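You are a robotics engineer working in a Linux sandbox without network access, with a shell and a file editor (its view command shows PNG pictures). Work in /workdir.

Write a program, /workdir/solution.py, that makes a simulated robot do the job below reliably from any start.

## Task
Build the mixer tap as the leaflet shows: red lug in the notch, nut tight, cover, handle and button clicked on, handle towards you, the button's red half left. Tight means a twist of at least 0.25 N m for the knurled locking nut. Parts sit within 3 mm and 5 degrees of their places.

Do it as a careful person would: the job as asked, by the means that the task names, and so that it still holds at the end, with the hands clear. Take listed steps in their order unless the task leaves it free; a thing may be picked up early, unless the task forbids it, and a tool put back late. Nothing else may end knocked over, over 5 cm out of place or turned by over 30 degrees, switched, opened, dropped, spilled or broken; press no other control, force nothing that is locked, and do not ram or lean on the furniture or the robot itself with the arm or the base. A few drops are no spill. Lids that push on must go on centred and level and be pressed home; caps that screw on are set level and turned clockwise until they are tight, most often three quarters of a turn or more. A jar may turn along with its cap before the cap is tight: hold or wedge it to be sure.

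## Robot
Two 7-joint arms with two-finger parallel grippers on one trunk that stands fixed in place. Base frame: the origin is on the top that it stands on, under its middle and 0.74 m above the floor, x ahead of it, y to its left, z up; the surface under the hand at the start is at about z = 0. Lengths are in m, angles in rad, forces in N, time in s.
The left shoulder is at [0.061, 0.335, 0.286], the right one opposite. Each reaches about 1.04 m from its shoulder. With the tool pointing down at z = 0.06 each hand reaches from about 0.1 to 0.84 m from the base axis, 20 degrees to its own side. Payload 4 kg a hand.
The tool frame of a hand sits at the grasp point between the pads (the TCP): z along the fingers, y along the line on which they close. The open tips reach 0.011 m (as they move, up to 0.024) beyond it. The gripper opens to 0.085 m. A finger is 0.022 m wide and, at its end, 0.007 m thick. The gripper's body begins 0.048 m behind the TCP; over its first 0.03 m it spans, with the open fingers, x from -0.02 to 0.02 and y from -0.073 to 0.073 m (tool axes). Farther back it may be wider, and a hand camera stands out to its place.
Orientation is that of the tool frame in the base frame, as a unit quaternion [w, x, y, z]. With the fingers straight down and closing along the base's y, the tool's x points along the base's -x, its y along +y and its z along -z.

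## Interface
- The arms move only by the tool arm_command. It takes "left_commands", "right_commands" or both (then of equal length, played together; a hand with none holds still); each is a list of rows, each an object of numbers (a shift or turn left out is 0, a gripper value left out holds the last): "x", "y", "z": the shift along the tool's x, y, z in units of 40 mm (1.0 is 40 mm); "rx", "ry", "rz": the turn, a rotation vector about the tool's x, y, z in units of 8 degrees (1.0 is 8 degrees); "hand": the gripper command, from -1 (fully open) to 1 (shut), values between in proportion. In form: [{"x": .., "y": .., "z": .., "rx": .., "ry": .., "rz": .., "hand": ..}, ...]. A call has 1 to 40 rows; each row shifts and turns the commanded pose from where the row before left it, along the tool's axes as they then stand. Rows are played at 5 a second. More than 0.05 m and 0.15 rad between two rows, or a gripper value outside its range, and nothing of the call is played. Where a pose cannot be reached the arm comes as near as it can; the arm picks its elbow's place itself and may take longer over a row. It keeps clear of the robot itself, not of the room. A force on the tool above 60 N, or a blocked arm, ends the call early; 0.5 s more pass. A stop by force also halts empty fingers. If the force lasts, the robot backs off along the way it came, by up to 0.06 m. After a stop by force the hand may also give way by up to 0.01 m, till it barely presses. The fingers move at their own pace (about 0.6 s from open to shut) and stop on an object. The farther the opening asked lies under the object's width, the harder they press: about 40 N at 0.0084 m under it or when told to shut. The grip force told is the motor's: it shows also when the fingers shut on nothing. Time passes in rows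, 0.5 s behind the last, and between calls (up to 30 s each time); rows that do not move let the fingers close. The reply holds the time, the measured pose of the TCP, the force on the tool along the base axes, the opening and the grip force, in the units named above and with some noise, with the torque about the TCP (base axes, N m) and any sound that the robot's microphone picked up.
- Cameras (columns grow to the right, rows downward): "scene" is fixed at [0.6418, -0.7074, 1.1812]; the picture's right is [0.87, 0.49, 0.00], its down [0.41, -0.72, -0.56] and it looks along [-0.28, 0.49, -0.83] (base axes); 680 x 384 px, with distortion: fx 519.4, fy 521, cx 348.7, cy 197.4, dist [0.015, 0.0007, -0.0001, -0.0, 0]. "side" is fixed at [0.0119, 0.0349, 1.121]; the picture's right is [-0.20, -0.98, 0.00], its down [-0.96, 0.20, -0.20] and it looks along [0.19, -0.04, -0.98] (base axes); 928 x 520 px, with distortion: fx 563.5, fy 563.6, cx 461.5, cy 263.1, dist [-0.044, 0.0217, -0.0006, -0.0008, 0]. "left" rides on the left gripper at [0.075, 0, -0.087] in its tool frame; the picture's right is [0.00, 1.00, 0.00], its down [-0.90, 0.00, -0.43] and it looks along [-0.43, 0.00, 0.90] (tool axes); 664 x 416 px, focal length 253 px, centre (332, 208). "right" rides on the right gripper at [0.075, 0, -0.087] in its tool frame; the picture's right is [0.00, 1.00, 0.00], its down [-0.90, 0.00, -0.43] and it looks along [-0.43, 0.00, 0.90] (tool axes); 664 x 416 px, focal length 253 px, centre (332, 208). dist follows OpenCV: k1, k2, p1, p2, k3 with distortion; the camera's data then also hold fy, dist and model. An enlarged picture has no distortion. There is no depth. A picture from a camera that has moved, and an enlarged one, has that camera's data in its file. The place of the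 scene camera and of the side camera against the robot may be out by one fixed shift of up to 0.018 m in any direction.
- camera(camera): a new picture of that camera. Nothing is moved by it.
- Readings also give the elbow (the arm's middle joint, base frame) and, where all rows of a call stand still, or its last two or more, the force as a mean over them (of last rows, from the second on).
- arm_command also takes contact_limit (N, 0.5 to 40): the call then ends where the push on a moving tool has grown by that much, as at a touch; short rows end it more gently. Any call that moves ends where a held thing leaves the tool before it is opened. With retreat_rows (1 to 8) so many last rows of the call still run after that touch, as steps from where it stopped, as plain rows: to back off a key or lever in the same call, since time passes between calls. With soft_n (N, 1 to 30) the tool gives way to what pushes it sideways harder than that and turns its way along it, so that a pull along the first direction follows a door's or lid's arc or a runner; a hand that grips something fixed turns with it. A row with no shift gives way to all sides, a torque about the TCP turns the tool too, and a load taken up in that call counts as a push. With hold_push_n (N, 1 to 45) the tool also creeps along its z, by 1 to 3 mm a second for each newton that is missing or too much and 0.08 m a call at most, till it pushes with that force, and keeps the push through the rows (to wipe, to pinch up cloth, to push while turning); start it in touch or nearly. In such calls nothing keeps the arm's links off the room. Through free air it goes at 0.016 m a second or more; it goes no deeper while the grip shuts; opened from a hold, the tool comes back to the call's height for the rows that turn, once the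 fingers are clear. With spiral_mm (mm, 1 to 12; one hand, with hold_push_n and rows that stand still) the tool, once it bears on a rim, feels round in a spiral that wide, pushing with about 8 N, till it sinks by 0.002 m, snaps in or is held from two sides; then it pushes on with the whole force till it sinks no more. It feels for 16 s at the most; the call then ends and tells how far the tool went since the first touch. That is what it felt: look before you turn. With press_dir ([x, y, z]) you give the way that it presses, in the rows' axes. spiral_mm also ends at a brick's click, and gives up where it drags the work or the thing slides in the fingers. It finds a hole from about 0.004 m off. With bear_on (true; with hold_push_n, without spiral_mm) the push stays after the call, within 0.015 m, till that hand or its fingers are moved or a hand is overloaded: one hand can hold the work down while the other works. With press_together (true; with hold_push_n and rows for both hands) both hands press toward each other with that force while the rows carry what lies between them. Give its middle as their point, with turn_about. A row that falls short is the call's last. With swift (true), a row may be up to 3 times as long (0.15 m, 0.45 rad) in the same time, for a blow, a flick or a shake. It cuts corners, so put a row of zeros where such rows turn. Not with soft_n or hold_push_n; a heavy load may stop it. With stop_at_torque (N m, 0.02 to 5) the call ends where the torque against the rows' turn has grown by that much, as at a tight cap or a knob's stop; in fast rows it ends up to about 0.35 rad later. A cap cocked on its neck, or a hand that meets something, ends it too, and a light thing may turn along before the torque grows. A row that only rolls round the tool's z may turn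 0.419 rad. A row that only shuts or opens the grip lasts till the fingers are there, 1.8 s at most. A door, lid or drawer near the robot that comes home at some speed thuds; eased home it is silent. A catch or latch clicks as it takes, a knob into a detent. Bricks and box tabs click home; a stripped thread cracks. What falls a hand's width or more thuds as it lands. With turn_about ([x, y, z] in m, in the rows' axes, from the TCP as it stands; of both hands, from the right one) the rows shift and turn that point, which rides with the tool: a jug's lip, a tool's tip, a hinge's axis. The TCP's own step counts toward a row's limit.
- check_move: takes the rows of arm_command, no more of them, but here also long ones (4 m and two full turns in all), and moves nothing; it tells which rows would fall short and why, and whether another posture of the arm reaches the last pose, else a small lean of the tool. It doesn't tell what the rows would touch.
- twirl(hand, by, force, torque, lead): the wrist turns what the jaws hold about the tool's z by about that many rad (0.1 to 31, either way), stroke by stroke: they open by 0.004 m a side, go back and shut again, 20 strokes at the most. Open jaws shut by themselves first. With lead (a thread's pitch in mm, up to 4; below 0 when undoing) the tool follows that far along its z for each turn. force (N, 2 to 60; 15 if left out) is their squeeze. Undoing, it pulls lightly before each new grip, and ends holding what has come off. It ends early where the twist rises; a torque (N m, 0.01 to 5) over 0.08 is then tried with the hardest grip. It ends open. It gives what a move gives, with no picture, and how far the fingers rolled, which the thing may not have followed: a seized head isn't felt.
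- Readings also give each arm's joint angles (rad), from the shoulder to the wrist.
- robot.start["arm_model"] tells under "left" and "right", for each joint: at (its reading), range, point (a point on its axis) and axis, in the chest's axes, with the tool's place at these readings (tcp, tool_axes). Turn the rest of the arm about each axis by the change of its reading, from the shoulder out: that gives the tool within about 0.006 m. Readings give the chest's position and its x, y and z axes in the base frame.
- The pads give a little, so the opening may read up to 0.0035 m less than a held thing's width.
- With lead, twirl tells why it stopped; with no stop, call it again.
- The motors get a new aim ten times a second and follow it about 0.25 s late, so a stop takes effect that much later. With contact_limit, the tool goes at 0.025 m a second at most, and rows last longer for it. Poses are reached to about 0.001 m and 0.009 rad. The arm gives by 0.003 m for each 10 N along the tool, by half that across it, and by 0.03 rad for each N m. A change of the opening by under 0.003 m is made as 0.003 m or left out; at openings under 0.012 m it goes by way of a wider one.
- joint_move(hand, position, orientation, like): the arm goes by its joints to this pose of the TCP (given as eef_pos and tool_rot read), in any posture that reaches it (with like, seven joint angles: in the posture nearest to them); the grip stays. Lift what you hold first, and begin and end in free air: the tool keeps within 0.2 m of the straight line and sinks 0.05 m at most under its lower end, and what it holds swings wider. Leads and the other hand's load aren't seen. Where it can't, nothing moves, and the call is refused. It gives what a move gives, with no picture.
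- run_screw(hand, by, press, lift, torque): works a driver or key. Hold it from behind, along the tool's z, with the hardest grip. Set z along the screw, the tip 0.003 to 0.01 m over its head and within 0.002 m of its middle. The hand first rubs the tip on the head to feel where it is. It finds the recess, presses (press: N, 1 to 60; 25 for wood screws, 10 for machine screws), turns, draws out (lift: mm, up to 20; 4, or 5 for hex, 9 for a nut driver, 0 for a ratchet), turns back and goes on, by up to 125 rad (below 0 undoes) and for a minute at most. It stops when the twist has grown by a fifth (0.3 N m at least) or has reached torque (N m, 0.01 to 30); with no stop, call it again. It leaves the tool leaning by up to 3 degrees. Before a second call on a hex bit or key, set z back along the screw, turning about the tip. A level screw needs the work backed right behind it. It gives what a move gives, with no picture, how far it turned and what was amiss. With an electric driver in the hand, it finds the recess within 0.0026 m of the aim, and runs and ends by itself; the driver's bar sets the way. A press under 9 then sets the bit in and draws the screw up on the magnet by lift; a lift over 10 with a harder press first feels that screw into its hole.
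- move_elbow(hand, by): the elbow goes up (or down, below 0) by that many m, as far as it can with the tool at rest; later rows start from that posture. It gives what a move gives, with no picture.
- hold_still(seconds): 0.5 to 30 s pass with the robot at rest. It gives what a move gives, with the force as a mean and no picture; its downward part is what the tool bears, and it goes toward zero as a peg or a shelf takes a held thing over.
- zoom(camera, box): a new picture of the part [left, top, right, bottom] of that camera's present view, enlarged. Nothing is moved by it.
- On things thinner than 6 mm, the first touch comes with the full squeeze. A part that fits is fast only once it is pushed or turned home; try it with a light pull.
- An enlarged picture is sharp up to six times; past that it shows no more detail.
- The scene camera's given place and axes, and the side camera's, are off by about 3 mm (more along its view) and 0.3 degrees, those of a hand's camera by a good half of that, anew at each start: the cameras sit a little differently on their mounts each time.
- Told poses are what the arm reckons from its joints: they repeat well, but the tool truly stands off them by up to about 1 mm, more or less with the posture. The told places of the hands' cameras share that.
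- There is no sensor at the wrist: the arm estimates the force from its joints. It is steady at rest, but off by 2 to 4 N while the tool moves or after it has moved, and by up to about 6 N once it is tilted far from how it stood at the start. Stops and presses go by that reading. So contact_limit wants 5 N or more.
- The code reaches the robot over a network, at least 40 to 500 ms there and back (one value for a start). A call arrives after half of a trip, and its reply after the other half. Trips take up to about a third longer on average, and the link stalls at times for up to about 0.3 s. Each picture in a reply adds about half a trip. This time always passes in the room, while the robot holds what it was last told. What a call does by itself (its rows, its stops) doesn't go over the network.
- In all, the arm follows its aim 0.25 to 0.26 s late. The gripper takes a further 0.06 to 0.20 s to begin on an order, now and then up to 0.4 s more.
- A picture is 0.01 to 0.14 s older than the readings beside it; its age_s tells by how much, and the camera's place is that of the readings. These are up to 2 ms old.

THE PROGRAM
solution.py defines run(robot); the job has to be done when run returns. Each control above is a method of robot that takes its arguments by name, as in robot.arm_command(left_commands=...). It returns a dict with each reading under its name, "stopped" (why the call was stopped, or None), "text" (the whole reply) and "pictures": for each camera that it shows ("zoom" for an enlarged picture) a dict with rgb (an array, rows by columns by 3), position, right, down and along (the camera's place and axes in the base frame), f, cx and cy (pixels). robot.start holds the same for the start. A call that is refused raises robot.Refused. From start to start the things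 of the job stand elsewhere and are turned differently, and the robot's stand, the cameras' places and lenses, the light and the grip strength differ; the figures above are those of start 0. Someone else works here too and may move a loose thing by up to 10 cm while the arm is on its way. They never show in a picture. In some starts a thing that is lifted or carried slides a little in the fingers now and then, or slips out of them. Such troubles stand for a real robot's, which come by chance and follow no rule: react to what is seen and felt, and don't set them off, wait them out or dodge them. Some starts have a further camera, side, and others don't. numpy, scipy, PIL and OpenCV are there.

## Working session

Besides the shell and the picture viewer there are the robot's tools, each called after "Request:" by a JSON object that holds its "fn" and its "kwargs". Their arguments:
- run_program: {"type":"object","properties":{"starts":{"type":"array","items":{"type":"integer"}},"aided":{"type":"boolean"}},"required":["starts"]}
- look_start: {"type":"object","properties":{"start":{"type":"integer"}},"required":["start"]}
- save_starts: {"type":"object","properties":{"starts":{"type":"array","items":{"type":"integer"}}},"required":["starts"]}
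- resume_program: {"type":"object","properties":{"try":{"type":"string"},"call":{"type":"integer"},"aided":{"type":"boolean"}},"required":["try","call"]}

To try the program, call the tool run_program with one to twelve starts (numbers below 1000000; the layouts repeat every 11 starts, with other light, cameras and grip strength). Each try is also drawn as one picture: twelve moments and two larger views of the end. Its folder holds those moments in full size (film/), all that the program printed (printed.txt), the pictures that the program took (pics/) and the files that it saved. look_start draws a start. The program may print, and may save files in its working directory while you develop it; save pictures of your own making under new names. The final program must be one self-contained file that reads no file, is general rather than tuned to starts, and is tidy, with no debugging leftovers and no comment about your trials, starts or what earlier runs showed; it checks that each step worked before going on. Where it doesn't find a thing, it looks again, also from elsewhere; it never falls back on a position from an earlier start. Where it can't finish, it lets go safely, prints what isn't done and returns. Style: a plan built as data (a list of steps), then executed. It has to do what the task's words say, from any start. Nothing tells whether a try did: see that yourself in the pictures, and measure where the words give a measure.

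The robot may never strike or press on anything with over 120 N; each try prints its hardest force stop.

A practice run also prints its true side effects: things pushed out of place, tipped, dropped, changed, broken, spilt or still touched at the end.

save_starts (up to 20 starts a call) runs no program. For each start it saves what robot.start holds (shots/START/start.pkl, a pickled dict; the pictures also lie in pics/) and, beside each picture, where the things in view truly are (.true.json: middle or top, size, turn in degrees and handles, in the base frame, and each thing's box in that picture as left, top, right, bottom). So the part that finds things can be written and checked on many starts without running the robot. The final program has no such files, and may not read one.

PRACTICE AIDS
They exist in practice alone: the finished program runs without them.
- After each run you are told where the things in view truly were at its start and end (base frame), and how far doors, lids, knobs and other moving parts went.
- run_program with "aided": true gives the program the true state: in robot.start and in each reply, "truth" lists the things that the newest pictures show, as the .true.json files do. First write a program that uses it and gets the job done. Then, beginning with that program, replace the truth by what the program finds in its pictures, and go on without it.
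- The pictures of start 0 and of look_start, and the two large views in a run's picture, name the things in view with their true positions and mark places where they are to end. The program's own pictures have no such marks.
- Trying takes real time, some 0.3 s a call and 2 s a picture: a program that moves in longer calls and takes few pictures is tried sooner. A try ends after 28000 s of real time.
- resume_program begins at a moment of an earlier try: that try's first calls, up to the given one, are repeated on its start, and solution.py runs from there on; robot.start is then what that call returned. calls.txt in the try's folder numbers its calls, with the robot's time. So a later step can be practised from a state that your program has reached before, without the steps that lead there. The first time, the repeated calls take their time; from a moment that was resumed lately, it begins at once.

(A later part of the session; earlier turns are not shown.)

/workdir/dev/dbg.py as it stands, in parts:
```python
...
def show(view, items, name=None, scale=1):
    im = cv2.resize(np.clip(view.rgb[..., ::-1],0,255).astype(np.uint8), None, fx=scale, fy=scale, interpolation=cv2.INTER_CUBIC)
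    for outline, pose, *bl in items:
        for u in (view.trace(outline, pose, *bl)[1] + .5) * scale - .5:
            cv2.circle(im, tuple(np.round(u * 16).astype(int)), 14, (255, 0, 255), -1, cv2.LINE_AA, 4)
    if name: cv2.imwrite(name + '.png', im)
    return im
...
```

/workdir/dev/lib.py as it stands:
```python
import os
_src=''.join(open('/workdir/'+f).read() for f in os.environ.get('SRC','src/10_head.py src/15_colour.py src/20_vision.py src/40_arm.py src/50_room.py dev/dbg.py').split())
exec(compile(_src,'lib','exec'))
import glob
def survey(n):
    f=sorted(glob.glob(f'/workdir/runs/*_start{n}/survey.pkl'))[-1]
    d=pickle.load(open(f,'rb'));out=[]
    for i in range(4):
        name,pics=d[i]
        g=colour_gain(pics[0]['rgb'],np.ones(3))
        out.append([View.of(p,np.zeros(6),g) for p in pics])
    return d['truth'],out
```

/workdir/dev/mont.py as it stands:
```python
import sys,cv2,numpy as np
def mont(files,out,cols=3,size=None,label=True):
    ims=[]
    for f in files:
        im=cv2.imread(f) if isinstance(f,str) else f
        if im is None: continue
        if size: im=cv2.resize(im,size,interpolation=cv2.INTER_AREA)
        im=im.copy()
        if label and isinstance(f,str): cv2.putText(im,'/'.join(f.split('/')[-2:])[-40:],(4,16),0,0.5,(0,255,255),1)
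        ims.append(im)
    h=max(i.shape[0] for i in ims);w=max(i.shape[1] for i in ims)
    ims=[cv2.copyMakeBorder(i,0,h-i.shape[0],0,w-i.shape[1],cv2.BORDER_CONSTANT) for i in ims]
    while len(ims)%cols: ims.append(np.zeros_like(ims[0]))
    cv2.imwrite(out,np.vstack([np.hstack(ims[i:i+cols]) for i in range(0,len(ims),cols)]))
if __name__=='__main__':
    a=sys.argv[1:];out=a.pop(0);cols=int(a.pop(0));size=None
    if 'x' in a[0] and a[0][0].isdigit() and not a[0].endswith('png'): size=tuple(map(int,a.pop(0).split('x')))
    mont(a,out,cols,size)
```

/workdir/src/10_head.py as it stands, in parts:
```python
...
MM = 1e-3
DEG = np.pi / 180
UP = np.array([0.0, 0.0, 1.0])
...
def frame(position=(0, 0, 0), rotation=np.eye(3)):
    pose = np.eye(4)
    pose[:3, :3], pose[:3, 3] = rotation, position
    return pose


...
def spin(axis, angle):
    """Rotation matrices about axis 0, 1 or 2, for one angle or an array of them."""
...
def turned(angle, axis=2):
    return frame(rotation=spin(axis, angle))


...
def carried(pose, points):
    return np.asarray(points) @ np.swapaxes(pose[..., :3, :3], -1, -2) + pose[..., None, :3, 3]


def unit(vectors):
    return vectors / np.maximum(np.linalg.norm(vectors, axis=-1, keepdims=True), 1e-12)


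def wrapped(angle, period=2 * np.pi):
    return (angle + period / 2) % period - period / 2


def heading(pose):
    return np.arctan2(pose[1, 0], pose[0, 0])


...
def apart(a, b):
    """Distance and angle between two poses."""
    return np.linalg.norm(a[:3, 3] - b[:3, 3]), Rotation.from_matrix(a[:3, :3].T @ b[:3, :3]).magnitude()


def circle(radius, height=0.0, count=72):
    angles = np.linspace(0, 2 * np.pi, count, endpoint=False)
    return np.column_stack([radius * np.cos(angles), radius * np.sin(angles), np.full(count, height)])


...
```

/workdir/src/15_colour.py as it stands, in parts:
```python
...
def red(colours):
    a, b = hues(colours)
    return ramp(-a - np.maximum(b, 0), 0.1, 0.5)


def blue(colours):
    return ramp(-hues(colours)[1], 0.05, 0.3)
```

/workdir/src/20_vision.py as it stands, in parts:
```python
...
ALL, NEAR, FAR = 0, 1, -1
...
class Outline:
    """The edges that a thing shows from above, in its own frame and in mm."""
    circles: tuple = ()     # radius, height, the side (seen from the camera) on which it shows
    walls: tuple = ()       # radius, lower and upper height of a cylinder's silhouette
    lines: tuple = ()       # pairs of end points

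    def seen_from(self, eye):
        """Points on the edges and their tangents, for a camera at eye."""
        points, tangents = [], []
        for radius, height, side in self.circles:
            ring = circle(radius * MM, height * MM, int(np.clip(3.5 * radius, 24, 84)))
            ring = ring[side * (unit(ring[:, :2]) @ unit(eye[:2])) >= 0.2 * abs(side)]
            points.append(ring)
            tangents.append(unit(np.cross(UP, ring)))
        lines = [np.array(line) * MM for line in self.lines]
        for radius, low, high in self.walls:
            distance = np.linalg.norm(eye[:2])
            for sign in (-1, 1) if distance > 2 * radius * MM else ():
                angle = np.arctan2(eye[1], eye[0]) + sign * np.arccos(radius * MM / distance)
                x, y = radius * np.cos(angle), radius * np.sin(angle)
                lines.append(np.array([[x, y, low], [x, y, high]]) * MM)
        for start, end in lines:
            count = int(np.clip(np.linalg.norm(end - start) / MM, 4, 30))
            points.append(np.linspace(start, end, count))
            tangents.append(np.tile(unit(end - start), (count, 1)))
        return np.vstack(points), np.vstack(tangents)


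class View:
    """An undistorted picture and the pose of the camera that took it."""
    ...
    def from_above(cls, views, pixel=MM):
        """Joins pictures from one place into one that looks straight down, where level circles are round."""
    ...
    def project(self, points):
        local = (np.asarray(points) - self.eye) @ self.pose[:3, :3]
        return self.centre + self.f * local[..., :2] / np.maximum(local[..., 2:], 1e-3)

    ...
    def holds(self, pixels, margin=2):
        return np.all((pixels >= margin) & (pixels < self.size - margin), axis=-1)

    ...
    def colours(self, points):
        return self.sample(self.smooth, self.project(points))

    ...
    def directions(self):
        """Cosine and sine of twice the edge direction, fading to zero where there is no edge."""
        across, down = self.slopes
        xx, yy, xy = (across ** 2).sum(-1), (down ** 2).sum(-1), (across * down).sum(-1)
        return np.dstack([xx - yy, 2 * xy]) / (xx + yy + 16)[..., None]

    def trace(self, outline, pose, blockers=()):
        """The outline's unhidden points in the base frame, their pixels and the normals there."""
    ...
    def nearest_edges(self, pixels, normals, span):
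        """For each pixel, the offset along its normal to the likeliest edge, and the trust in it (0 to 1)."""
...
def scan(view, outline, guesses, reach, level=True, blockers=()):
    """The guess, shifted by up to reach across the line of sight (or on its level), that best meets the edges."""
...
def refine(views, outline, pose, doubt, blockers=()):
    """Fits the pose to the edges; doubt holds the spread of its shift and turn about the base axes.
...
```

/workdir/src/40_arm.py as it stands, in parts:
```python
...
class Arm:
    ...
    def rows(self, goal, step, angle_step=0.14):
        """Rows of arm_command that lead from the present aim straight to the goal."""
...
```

View /workdir/my/m.png

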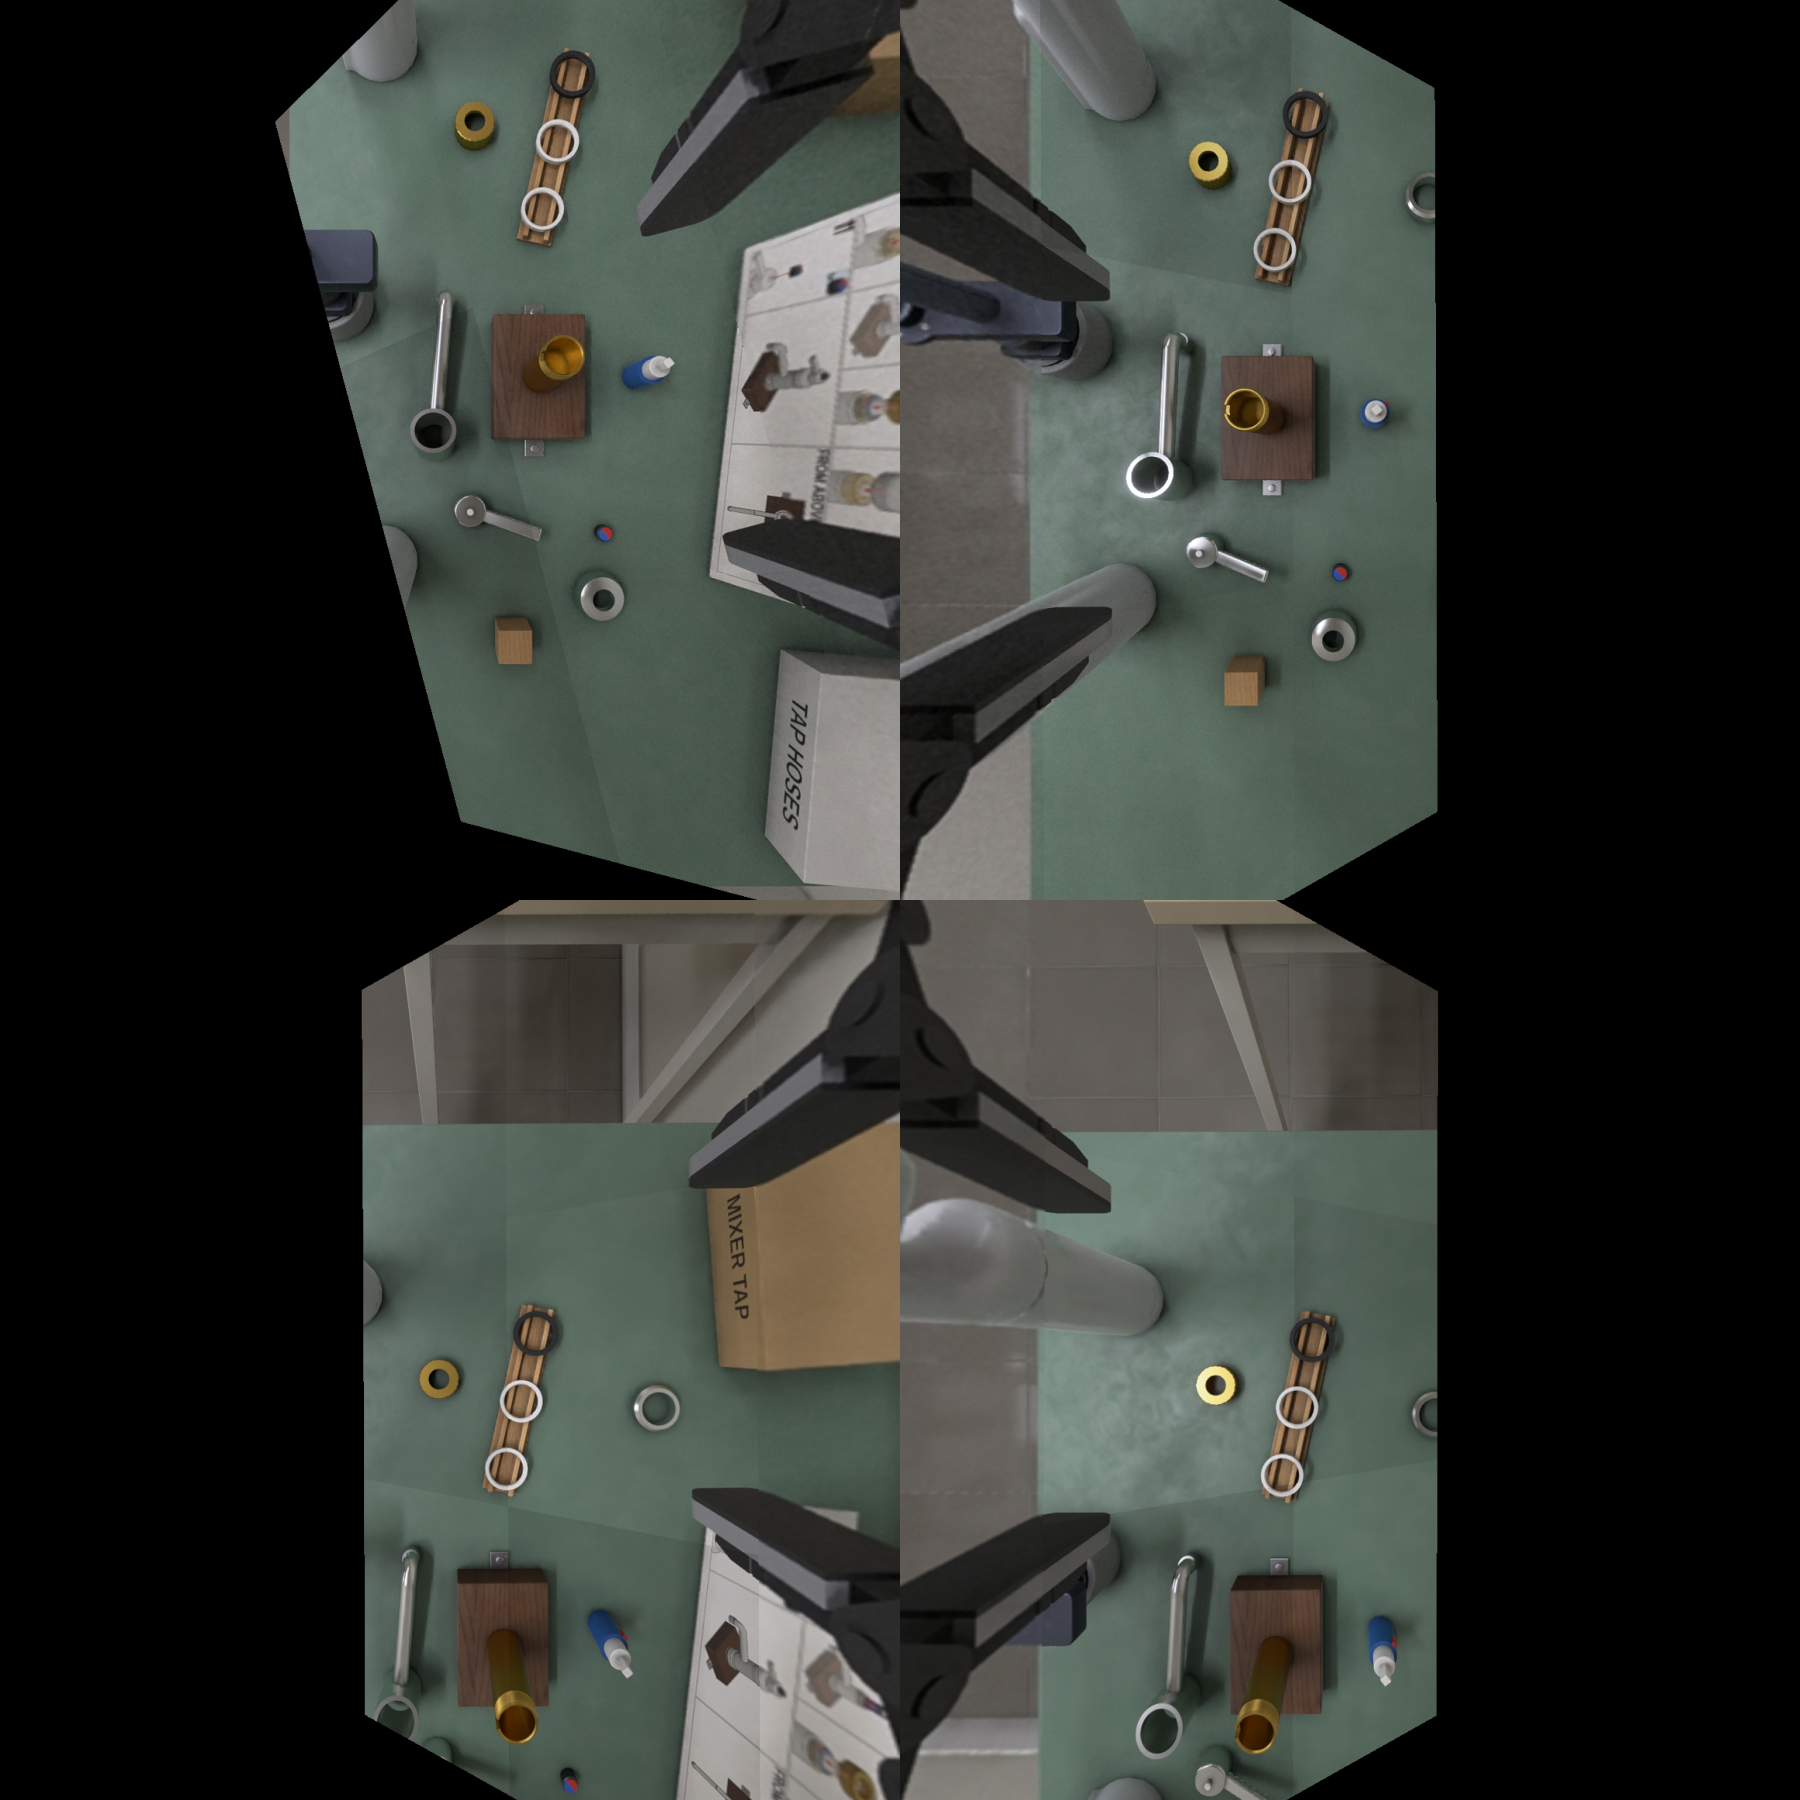

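```bash
cd /workdir; cat > dev/t2.py <<'E'
exec(open('/workdir/dev/lib.py').read())
for n in (0,3,7,10):
    tr,vs=survey(n)
    seen=set()
    for k,t in tr.items():
        if n==0 or t['name'] in('tap handle','swivel spout'): print(n,{a:b for a,b in t.items() if a not in('box','boxes')})
E
python3 dev/t2.py; ls runs/011_start0 runs/009_start0 runs/010_start0 | head -120
```

```text
0 {'name': 'base gasket', 'centre': [0.3, 0.277, 0.016], 'size': [0.054, 0.054, 0.004], 'yaw': -103.0, 'tilt': 0, 'foot_top_z': [0.014, 0.018]}
0 {'name': 'plinth ring', 'centre': [0.454, 0.182, 0.007], 'size': [0.056, 0.056, 0.013], 'yaw': -124.0, 'tilt': 0, 'foot_top_z': [0.0, 0.013]}
0 {'name': 'slide ring', 'centre': [0.281, 0.193, 0.016], 'size': [0.05, 0.05, 0.004], 'yaw': -103.0, 'tilt': 0, 'foot_top_z': [0.014, 0.019]}
0 {'name': 'swivel spout', 'centre': [0.135, -0.094, 0.025], 'size': [0.05, 0.205, 0.074], 'yaw': 175.0, 'tilt': 12, 'foot_top_z': [-0.033, 0.084]}
0 {'name': 'slide ring', 'centre': [0.262, 0.109, 0.016], 'size': [0.05, 0.05, 0.004], 'yaw': -103.0, 'tilt': 0, 'foot_top_z': [0.014, 0.019]}
0 {'name': 'valve cartridge', 'centre': [0.385, -0.094, 0.036], 'size': [0.033, 0.036, 0.072], 'yaw': 128.0, 'tilt': 0, 'foot_top_z': [0.0, 0.072]}
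0 {'name': 'knurled locking nut', 'centre': [0.179, 0.221, 0.008], 'size': [0.048, 0.048, 0.015], 'yaw': -7.0, 'tilt': 0, 'foot_top_z': [0.0, 0.015]}
0 {'name': 'dome cover', 'centre': [0.334, -0.371, 0.012], 'size': [0.055, 0.055, 0.024], 'yaw': 140.0, 'tilt': 0, 'foot_top_z': [0.0, 0.025]}
0 {'name': 'tap handle', 'centre': [0.205, -0.274, 0.017], 'size': [0.04, 0.109, 0.034], 'yaw': 72.0, 'tilt': 0, 'foot_top_z': [0.0, 0.034]}
0 {'name': 'hot and cold button', 'centre': [0.342, -0.294, 0.006], 'size': [0.02, 0.02, 0.011], 'yaw': -140.0, 'tilt': 0, 'foot_top_z': [0.0, 0.011]}
0 {'name': 'tap carton', 'centre': [0.63, 0.37, 0.035], 'size': [0.26, 0.2, 0.07], 'yaw': -86.0, 'tilt': 0, 'foot_top_z': [0.0, 0.07]}
0 {'name': 'mixer tap leaflet', 'centre': [0.596, -0.152, 0.133], 'size': [0.42, 0.193, 0.265], 'yaw': -97.0, 'tilt': 0, 'foot_top_z': [0.0, 0.265]}
0 {'name': 'ring rest', 'centre': [0.281, 0.193, 0.007], 'size': [0.24, 0.044, 0.014], 'yaw': -103.0, 'tilt': 0, 'foot_top_z': [0.0, 0.014]}
0 {'name': 'prop block', 'centre': [0.225, -0.423, 0.017], 'size': [0.04, 0.04, 0.034], 'yaw': -90.0, 'tilt': 0, 'foot_top_z': [0.0, 0.034]}
3 {'name': 'swivel spout', 'centre': [0.17, -0.101, 0.036], 'size': [0.05, 0.205, 0.074], 'yaw': 37.0, 'tilt': 2, 'foot_top_z': [-0.004, 0.076]}
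3 {'name': 'tap handle', 'centre': [0.293, -0.286, 0.017], 'size': [0.04, 0.109, 0.034], 'yaw': -90.0, 'tilt': 0, 'foot_top_z': [0.0, 0.034]}
7 {'name': 'swivel spout', 'centre': [-0.072, 0.119, 0.025], 'size': [0.05, 0.205, 0.074], 'yaw': -33.0, 'tilt': 12, 'foot_top_z': [-0.033, 0.084]}
7 {'name': 'tap handle', 'centre': [0.238, -0.029, 0.017], 'size': [0.04, 0.109, 0.034], 'yaw': 165.0, 'tilt': 0, 'foot_top_z': [0.0, 0.034]}
10 {'name': 'swivel spout', 'centre': [0.195, 0.16, 0.036], 'size': [0.05, 0.205, 0.074], 'yaw': 25.0, 'tilt': 2, 'foot_top_z': [-0.004, 0.076]}
10 {'name': 'tap handle', 'centre': [0.391, 0.168, 0.017], 'size': [0.04, 0.109, 0.034], 'yaw': 129.0, 'tilt': 0, 'foot_top_z': [0.0, 0.034]}
runs/009_start0:
cal_left0.png
cal_left1.png
cal_left2.png
cal_left3.png
cal_right0.png
cal_right1.png
cal_right2.png
cal_right3.png
calls.txt
film
film.png
gasket_after.png
gasket_done.png
gasket_free.png
gasket_hover.png
gasket_lift.png
gasket_on.png
gasket_scene.png
gasket_table.png
pics
plinth_after.png
plinth_done.png
plinth_hover.png
plinth_lift.png
plinth_scene.png
plinth_table.png
printed.txt
slide_after.png
slide_done.png
slide_hover.png
slide_lift.png
slide_scene.png
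slide_table.png
solution.py
spout_after.png
spout_done.png
spout_hover.png
spout_lift.png
spout_m0.png
spout_m1.png
spout_m2.png
spout_m3.png
spout_scene.png
spout_table.png
views.pkl

runs/010_start0:
calls.txt
film
film.png
g0_0.png
g0_1.png
g0_2.png
g1_0.png
g1_1.png
g1_2.png
g2_0.png
g2_1.png
g2_2.png
g3_0.png
g3_1.png
g3_2.png
pics
printed.txt
solution.py
views.pkl

runs/011_start0:
button_after.png
button_done.png
button_hover.png
button_lift.png
button_scene.png
button_table.png
calls.txt
cart_after.png
cart_done.png
cart_hover.png
cart_lift.png
cart_scene.png
cart_table.png
dome_after.png
dome_done.png
dome_hover.png
dome_lift.png
dome_scene.png
dome_table.png
film
film.png
gasket_after.png
gasket_done.png
gasket_free.png
gasket_hover.png
gasket_lift.png
gasket_on.png
gasket_scene.png
gasket_table.png
handle_after.png
handle_done.png
handle_hover.png
handle_lift.png
handle_m0.png
handle_m1.png
handle_m2.png
handle_scene.png
handle_table.png
nut_after.png
nut_done.png
nut_hover.png
nut_lift.png
nut_scene.png
nut_table.png
pics
plinth_after.png
plinth_done.png
plinth_hover.png
plinth_lift.png
plinth_scene.png
plinth_table.png
```

```bash
cd /workdir; python3 dev/mont.py my/m.png 3 runs/011_start0/handle_m0.png runs/011_start0/handle_m1.png runs/011_start0/handle_m2.png runs/011_start0/cart_table.png runs/011_start0/button_table.png runs/011_start0/nut_table.png runs/011_start0/dome_table.png runs/009_start0/spout_m0.png runs/009_start0/cal_right0.png
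```

```text
(no output)
```

View /workdir/my/m.png

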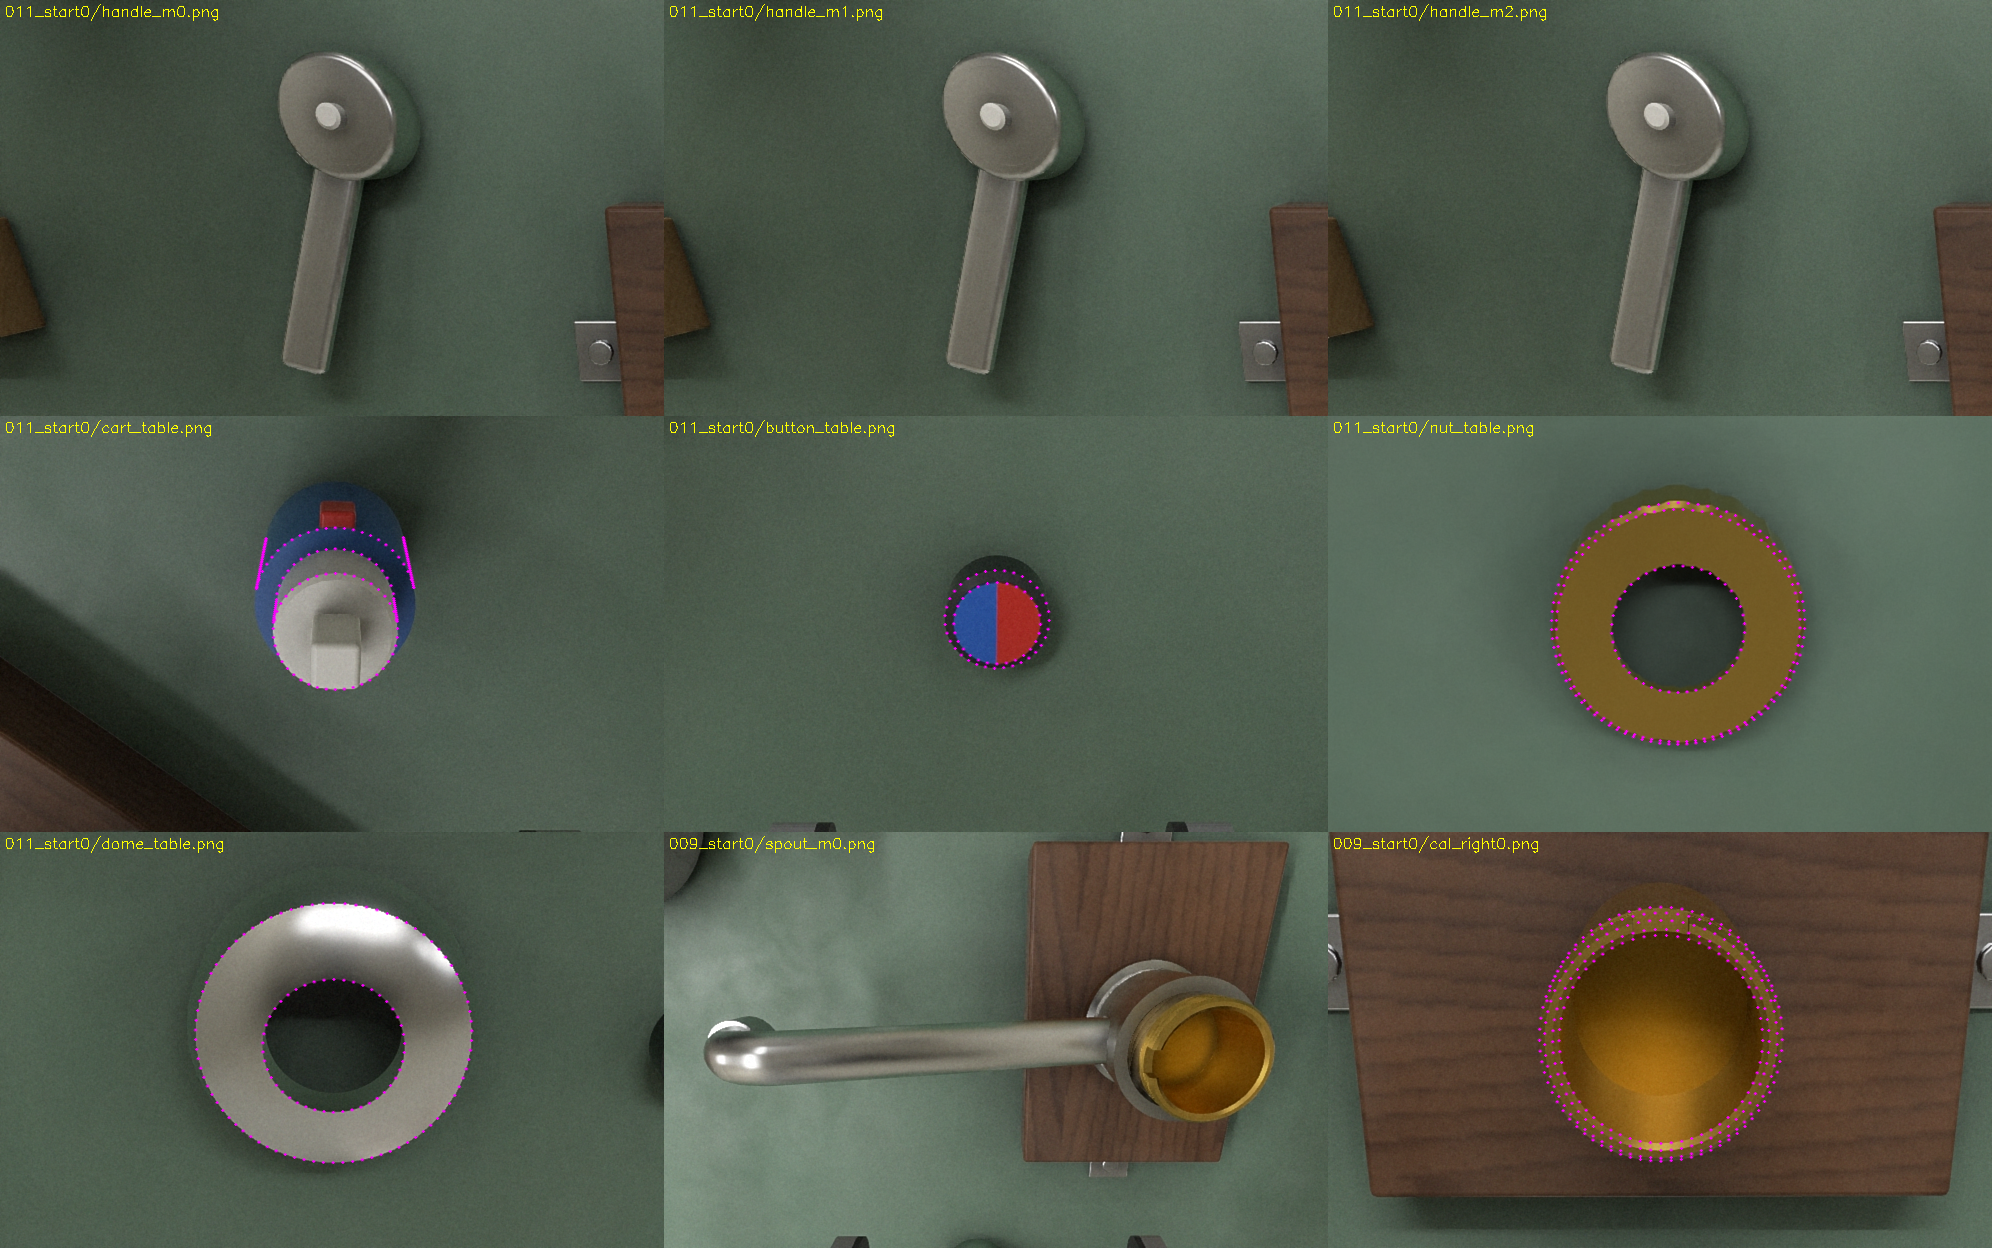

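```bash
cd /workdir; cat > src/30_parts.py <<'E'
# ---------------------------------------------------------------- the parts

def ring(radius, height):
    return circle(radius, height, 24)


def bar(start, end):
    return np.linspace(start, end, 24)


def mirrored(start, end):
    """A line and its mirror image on the part's other side."""
    return (start, end), (np.multiply(start, (1, -1, 1)), np.multiply(end, (1, -1, 1)))


def stance(height=0.0, tip=0.0):
    return frame(UP * height * MM, spin(1, tip * DEG))


@dataclass(frozen=True, eq=False)
class Kind:
    """What one sort of part looks like; lengths are in mm and in its own frame."""
    name: str
    radius: float
    height: float
    outline: Outline
    paints: tuple                   # colour tests, each with the points at which it holds
    marks: tuple = ()               # the same for the side that the part's x points to
    stances: tuple = (stance(),)    # how it may lie
    limb: tuple = ()                # balls that cover what stands out from the round body

    @property
    def top(self):
        return np.array([[0, 0, self.outline.circles[0][1] * MM]])


ON_REST = (stance(14), stance())
BODY = Kind("tap body", 20.6, 118,
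            Outline(((19.45, 118, ALL), (18.1, 118, ALL), (17.1, 117, ALL), (20.45, 116.4, ALL), (20.6, 106, NEAR))),
            ((brass, ring(18.8, 118)), (brass, ring(12, 118))))
GASKET = Kind("gasket", 28, 4, Outline(((28, 4, ALL), (22.3, 4, ALL), (21.05, 2.8, ALL), (28, 0, NEAR))),
              ((black, ring(25, 4)),), stances=ON_REST)
PLINTH = Kind("plinth ring", 29, 13, Outline(((26, 13, ALL), (21.1, 13, ALL), (29, 10.1, ALL))),
              ((steel, ring(23.5, 13)),))
SLIDE = Kind("slide ring", 26, 4.5, Outline(((26, 4.5, ALL), (22.3, 4.5, ALL), (21.05, 3.3, ALL), (26, 0, NEAR))),
             ((white, ring(24, 4.5)),), stances=ON_REST)
SPOUT = Kind("spout", 26, 50, Outline(((26, 50, ALL), (21.1, 50, ALL)), rods=((9, (50, 0, 30.6), (130, 0, 51)),)),
             ((steel, ring(23.5, 50)),), ((steel, bar((45, 0, 33), (150, 0, 58))),),
             (stance(5.4, 12.3), stance(0.5, 1)))
CARTRIDGE = Kind("cartridge", 16.5, 72,
                 Outline(((12, 54.5, ALL), (16.5, 40, NEAR), (12.2, 40, NEAR)), ((16.5, (0, 0, 3), (0, 0, 39)), (12.1, (0, 0, 41), (0, 0, 54))),
                         (*mirrored((-4, 4.5, 72), (4, 4.5, 72)), ((4.5, -4, 72), (4.5, 4, 72)), ((-4.5, -4, 72), (-4.5, 4, 72)))),
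                 ((white, ring(9, 55)), (blue, ring(14.5, 40))), ((red, bar((18.2, -3.5, 40), (18.2, 3.5, 40))),))
NUT = Kind("nut", 24.8, 15, Outline(((23.8, 15, ALL), (13, 15, ALL), (24.8, 14, ALL))), ((brass, ring(18.5, 15)),))
DOME = Kind("dome cover", 28.8, 24.5, Outline(((26.5, 20.5, ALL), (13.4, 24.5, ALL))), ((steel, ring(19, 23.5)),))
HANDLE = Kind("handle", 20, 34, Outline(((19.5, 26, ALL), (3.9, 33, ALL)), lines=mirrored((28, 8, 22), (86, 8, 30))),
              ((steel, ring(12, 27)), (white, ring(1.5, 34))), ((steel, bar((28, 0, 22), (85, 0, 30))),))
BUTTON = Kind("button", 10, 11.3, Outline(((8.25, 11.3, ALL), (10, 9.3, ALL)), lines=(((0, -7, 11.3), (0, 7, 11.3)),)),
              ((lambda colours: red(colours) + blue(colours), ring(5, 11.3)),),
              ((red, bar((3, -6, 11.3), (3, 6, 11.3))), (blue, bar((-3, -6, 11.3), (-3, 6, 11.3)))))
KINDS = (BODY, GASKET, PLINTH, SLIDE, SPOUT, CARTRIDGE, NUT, DOME, HANDLE, BUTTON)


def painted(view, paints, poses):
    """How well the picture's colours agree with the paints, from 0 to 1, for a pose or an array of poses."""
    return np.prod([test(view.colours(carried(poses, points * MM))).mean(-1) for test, points in paints], axis=0)


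def headed(view, kind, pose):
    """The pose, turned about the vertical through its top so that its mark is where the picture shows it."""
    angles, pivot = np.arange(0, 360, 2) * DEG, carried(pose, kind.top)[0]
    poses = np.array([frame(pivot) @ turned(angle) @ frame(-pivot) @ pose for angle in angles])
    agreement = painted(view, kind.marks, poses)
    return poses, agreement


def round_spots(view, kind, lying, count):
    """Poses at which a view from above shows circles as large as the kind's first two."""
    height = lying[2, 3] + kind.top[0, 2]
    scale = view.f / (view.eye[2] - height) * MM
    radii = [radius * scale for radius, _, side in kind.outline.circles[:2] if side == ALL]
    half = int(max(radii)) + 3
    across, down = np.meshgrid(*[np.arange(-half, half + 1.0)] * 2)
    distance, angle = np.hypot(across, down), np.arctan2(down, across)
    band = sum(np.exp(-0.5 * (distance - radius) ** 2) for radius in radii)
    response = sum(cv2.filter2D(view.directions[..., axis], -1, band * wave(2 * angle) / band.sum())
                   for axis, wave in enumerate((np.cos, np.sin)))
    return response, height
E
python3 - <<'E'
import re
s=open('/workdir/src/20_vision.py').read()
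s=s.replace("""    walls: tuple = ()       # radius, lower and upper height of a cylinder's silhouette
""","""    rods: tuple = ()        # radius and end points of cylinders, which show their silhouettes
""")
old=s[s.index("        for radius, low, high in self.walls:"):s.index("        for start, end in lines:")]
new='''        for radius, *ends in self.rods:
            ends = np.array(ends) * MM
            axis = unit(ends[1] - ends[0])
            sight = eye - ends[0] - axis * ((eye - ends[0]) @ axis)
            share = radius * MM / np.linalg.norm(sight)
            for sign in (-1, 1) if share < 0.5 else ():
                normal = share * unit(sight) + sign * np.sqrt(1 - share ** 2) * np.cross(axis, unit(sight))
                lines.append(ends + radius * MM * normal)
'''
s=s.replace(old,new)
open('/workdir/src/20_vision.py','w').write(s)
E
sed -i 's#src/20_vision.py src/40#src/20_vision.py src/30_parts.py src/40#' dev/lib.py
cat >> dev/lib.py <<'E'
NAMES={'base gasket':'gasket','plinth ring':'plinth ring','slide ring':'slide ring','swivel spout':'spout','valve cartridge':'cartridge','knurled locking nut':'nut','dome cover':'dome cover','tap handle':'handle','hot and cold button':'button'}
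def true_poses(tr):
    out=[]
    for t in (tr.values() if isinstance(tr,dict) else tr):
        if t['name'] not in NAMES: continue
        k=[k for k in KINDS if k.name==NAMES[t['name']]][0];c=np.array(t['centre'],float);y=t['yaw']*DEG
        if k is SPOUT:
            R=spin(2,y-90*DEG)@spin(1,(12.3 if t['tilt']>6 else t['tilt'])*DEG);P=frame(c-R@[0.077,0,0.037],R)
        elif k is HANDLE:
            R=spin(2,y-90*DEG);P=frame(c-R@[0.0345,0,0.017],R)
        else:
            h=y-90*DEG if k is CARTRIDGE else y+np.pi
            P=frame([c[0],c[1],t['foot_top_z'][0]],spin(2,h))
        if not any(k2 is k and apart(P,P2)[0]<0.02 for k2,P2 in out): out.append((k,P))
    return out
E
cat > dev/t3.py <<'E'
exec(open('/workdir/dev/lib.py').read())
# crops of each part in each survey view with truth outline
name=sys.argv[1];rows=[]
for n in map(int,sys.argv[2:]):
    tr,vs=survey(n);row=[]
    k,P=[x for x in true_poses(tr) if x[0].name.startswith(name)][0]
    for v in vs:
        w=View.from_above(v,0.0005)
        c=carried(P,[[0.075 if k is SPOUT else 0.035 if k is HANDLE else 0,0,k.top[0,2]]])[0]
        u=w.project(c);h=250 if k is SPOUT else 140 if k is HANDLE else 90
        if not w.holds(u,20): row.append(np.zeros((400,400,3),np.uint8));continue
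        Q,q=refine([w],k.outline,scan(w,k.outline,[P],0.008),(.003,.003,.0005,1e-4,1e-4,.03))
        im=cv2.getRectSubPix(show(w,[(k.outline,Q)]),(2*h,2*h),tuple(map(float,u)));im=cv2.resize(im,(400,400),interpolation=cv2.INTER_CUBIC)
        cv2.putText(im,f"{n} q{q:.2f} p{painted(w,k.paints,Q):.2f} m{painted(w,k.marks,Q) if k.marks else 0:.2f} dh{wrapped(heading(Q)-heading(P))/DEG:.0f}",(5,20),0,.6,(0,255,255))
        row.append(im)
    rows.append(np.hstack(row))
cv2.imwrite('my/m.png',np.vstack(rows))
E
python3 dev/t3.py handle 0 3 5 8
```

```text
(no output)
```

View /workdir/my/m.png

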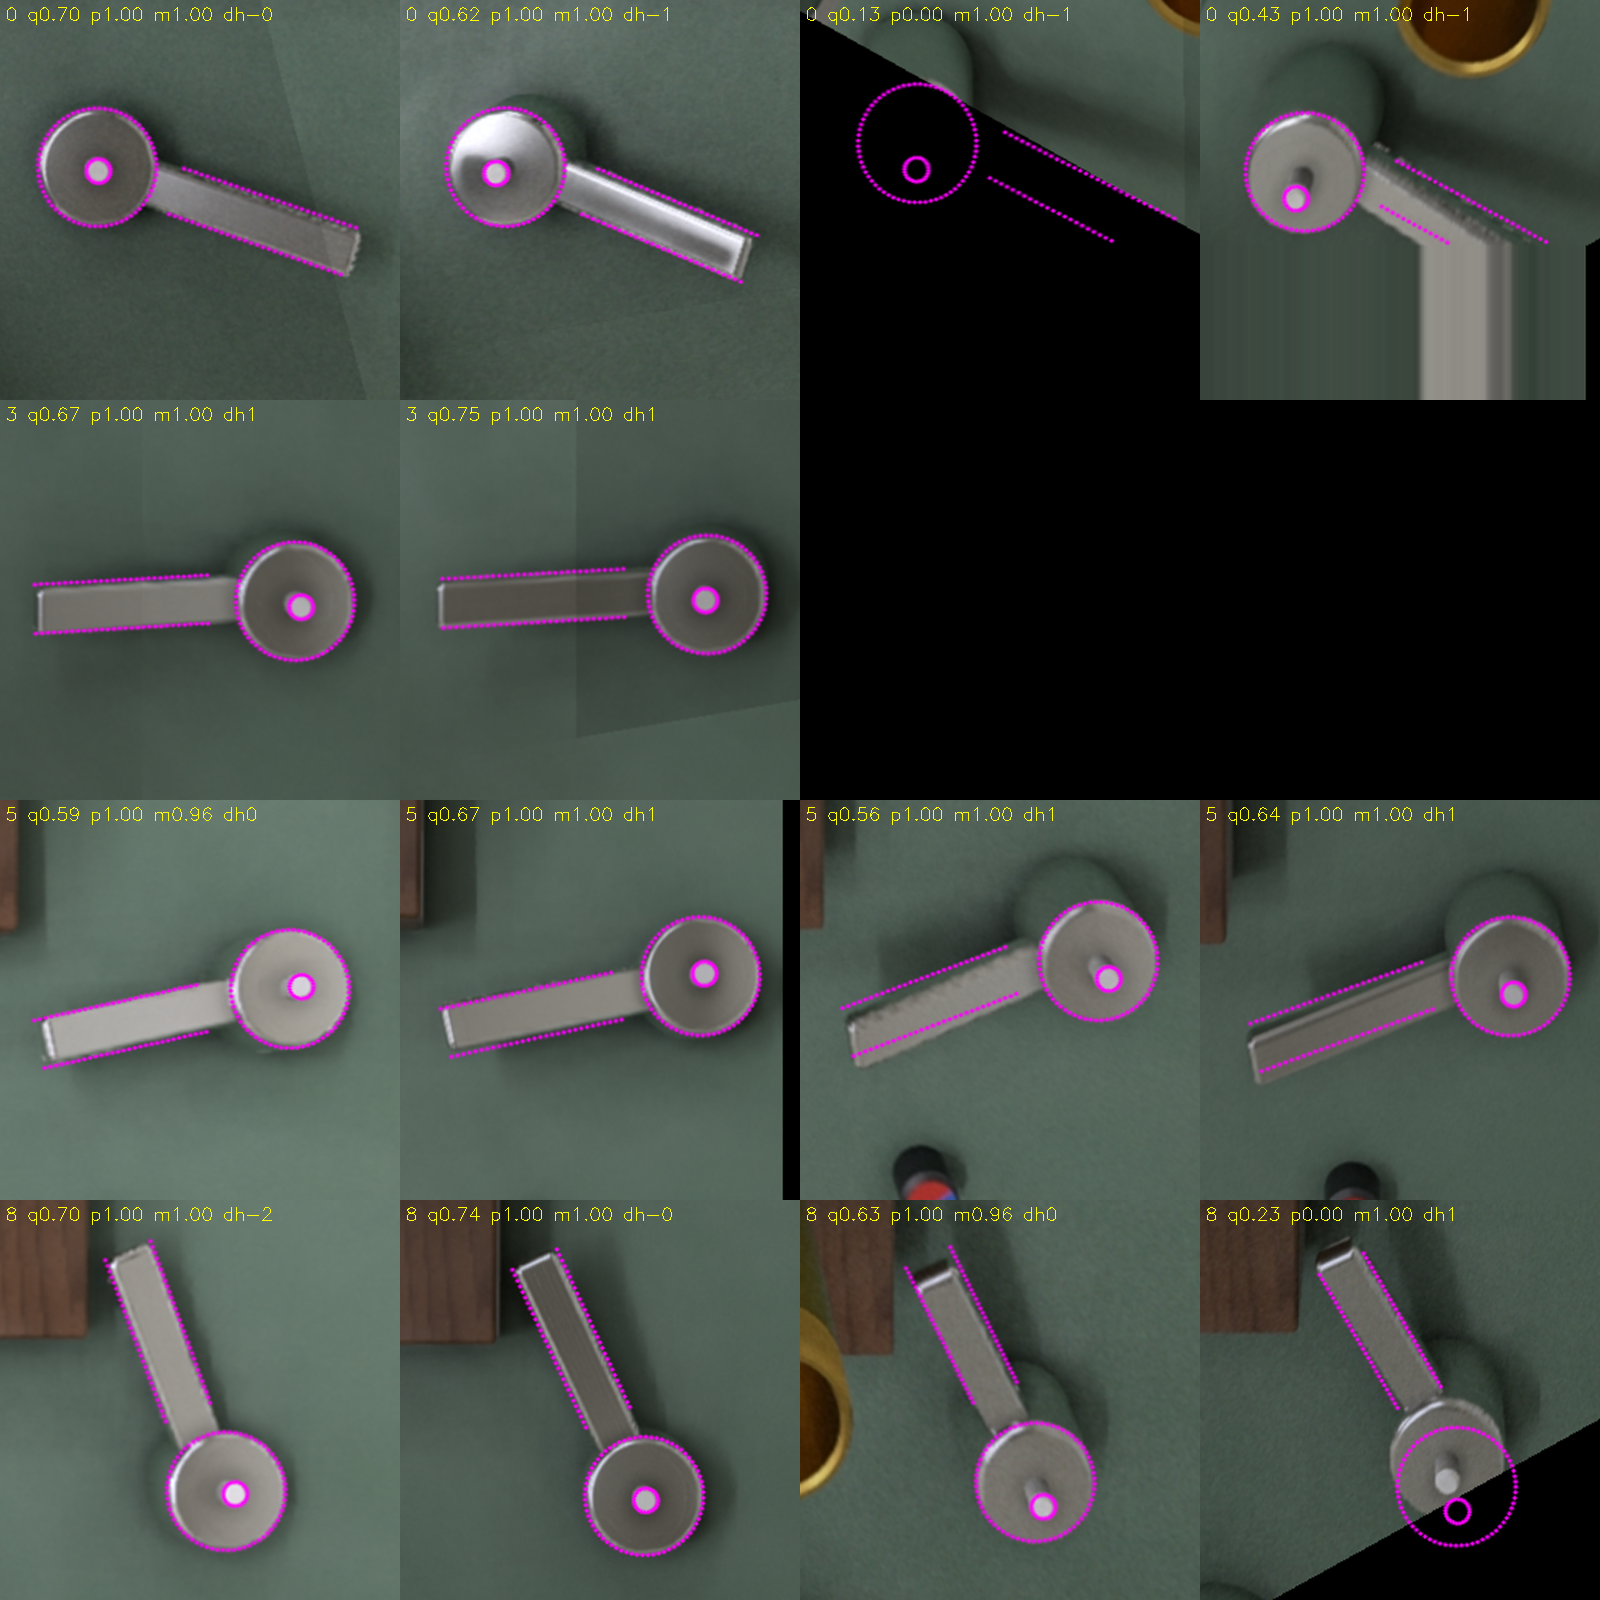

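```bash
cd /workdir; cat > dev/t4.py <<'E'
exec(open('/workdir/dev/lib.py').read())
data={'handle':[],'spout':[]}
for n in range(11):
    tr,vs=survey(n)
    for k,P in true_poses(tr):
        if k.name not in data: continue
        ends=carried(P,[[0,0,.03],[.09 if k is HANDLE else .15,0,.04]])
        for v in vs:
            for t in v[1:]:
                if t.holds(t.project(ends),25).all():
                    O=Outline(k.outline.circles)
                    Q,q=refine([t],O,scan(t,O,[P],0.007),(.003,.003,.0005,1e-4,1e-4,1e-5))
                    if q>0.5:
                        u=t.project(ends);t.slopes;data[k.name].append((t,Q))
print({k:len(v) for k,v in data.items()})
def score(O,D):
    s=[]
    for t,Q in D:
        p,u,nm=t.trace(O,Q);o,tr=t.nearest_edges(u,nm,2);s.append(np.mean(tr*np.exp(-.5*(o/.8)**2)))
    return np.mean(s)
res=[]
for w in (6,6.5,7,7.5,8):
  for z0 in (22,23.5,25,26.5,28):
    for z1 in (29,30.5,32,33.5,35): res.append((score(Outline(lines=mirrored((28,w,z0),(82,w,z1))),data['handle']),w,z0,z1))
print(sorted(res)[::-1][:6])
res=[]
for w in (7.5,8,8.5,9,9.5):
  for z0 in (28,30,32,34,36):
    for z1 in (47,49,51,53,55): res.append((score(Outline(rods=((w,(50,0,z0),(130,0,z1)),)),data['spout']),w,z0,z1))
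print(sorted(res)[::-1][:6])
E
python3 dev/t4.py; python3 dev/t3.py spout 0 3 7 9
```

```text
{'handle': 26, 'spout': 24}
[(np.float64(0.596900613309629), 7, 28, 35), (np.float64(0.5952423210768302), 7, 26.5, 35), (np.float64(0.559727550388357), 7.5, 26.5, 35), (np.float64(0.5473176865365832), 7, 28, 33.5), (np.float64(0.5381406713478518), 7, 25, 35), (np.float64(0.5288444461425723), 7.5, 25, 35)]
[(np.float64(0.45102923841130743), 9, 30, 55), (np.float64(0.4365124005294258), 9, 32, 53), (np.float64(0.4332724987393242), 9, 30, 53), (np.float64(0.422358087798689), 8.5, 30, 55), (np.float64(0.4158062469306329), 8.5, 28, 55), (np.float64(0.41547220991875305), 9, 28, 55)]
```

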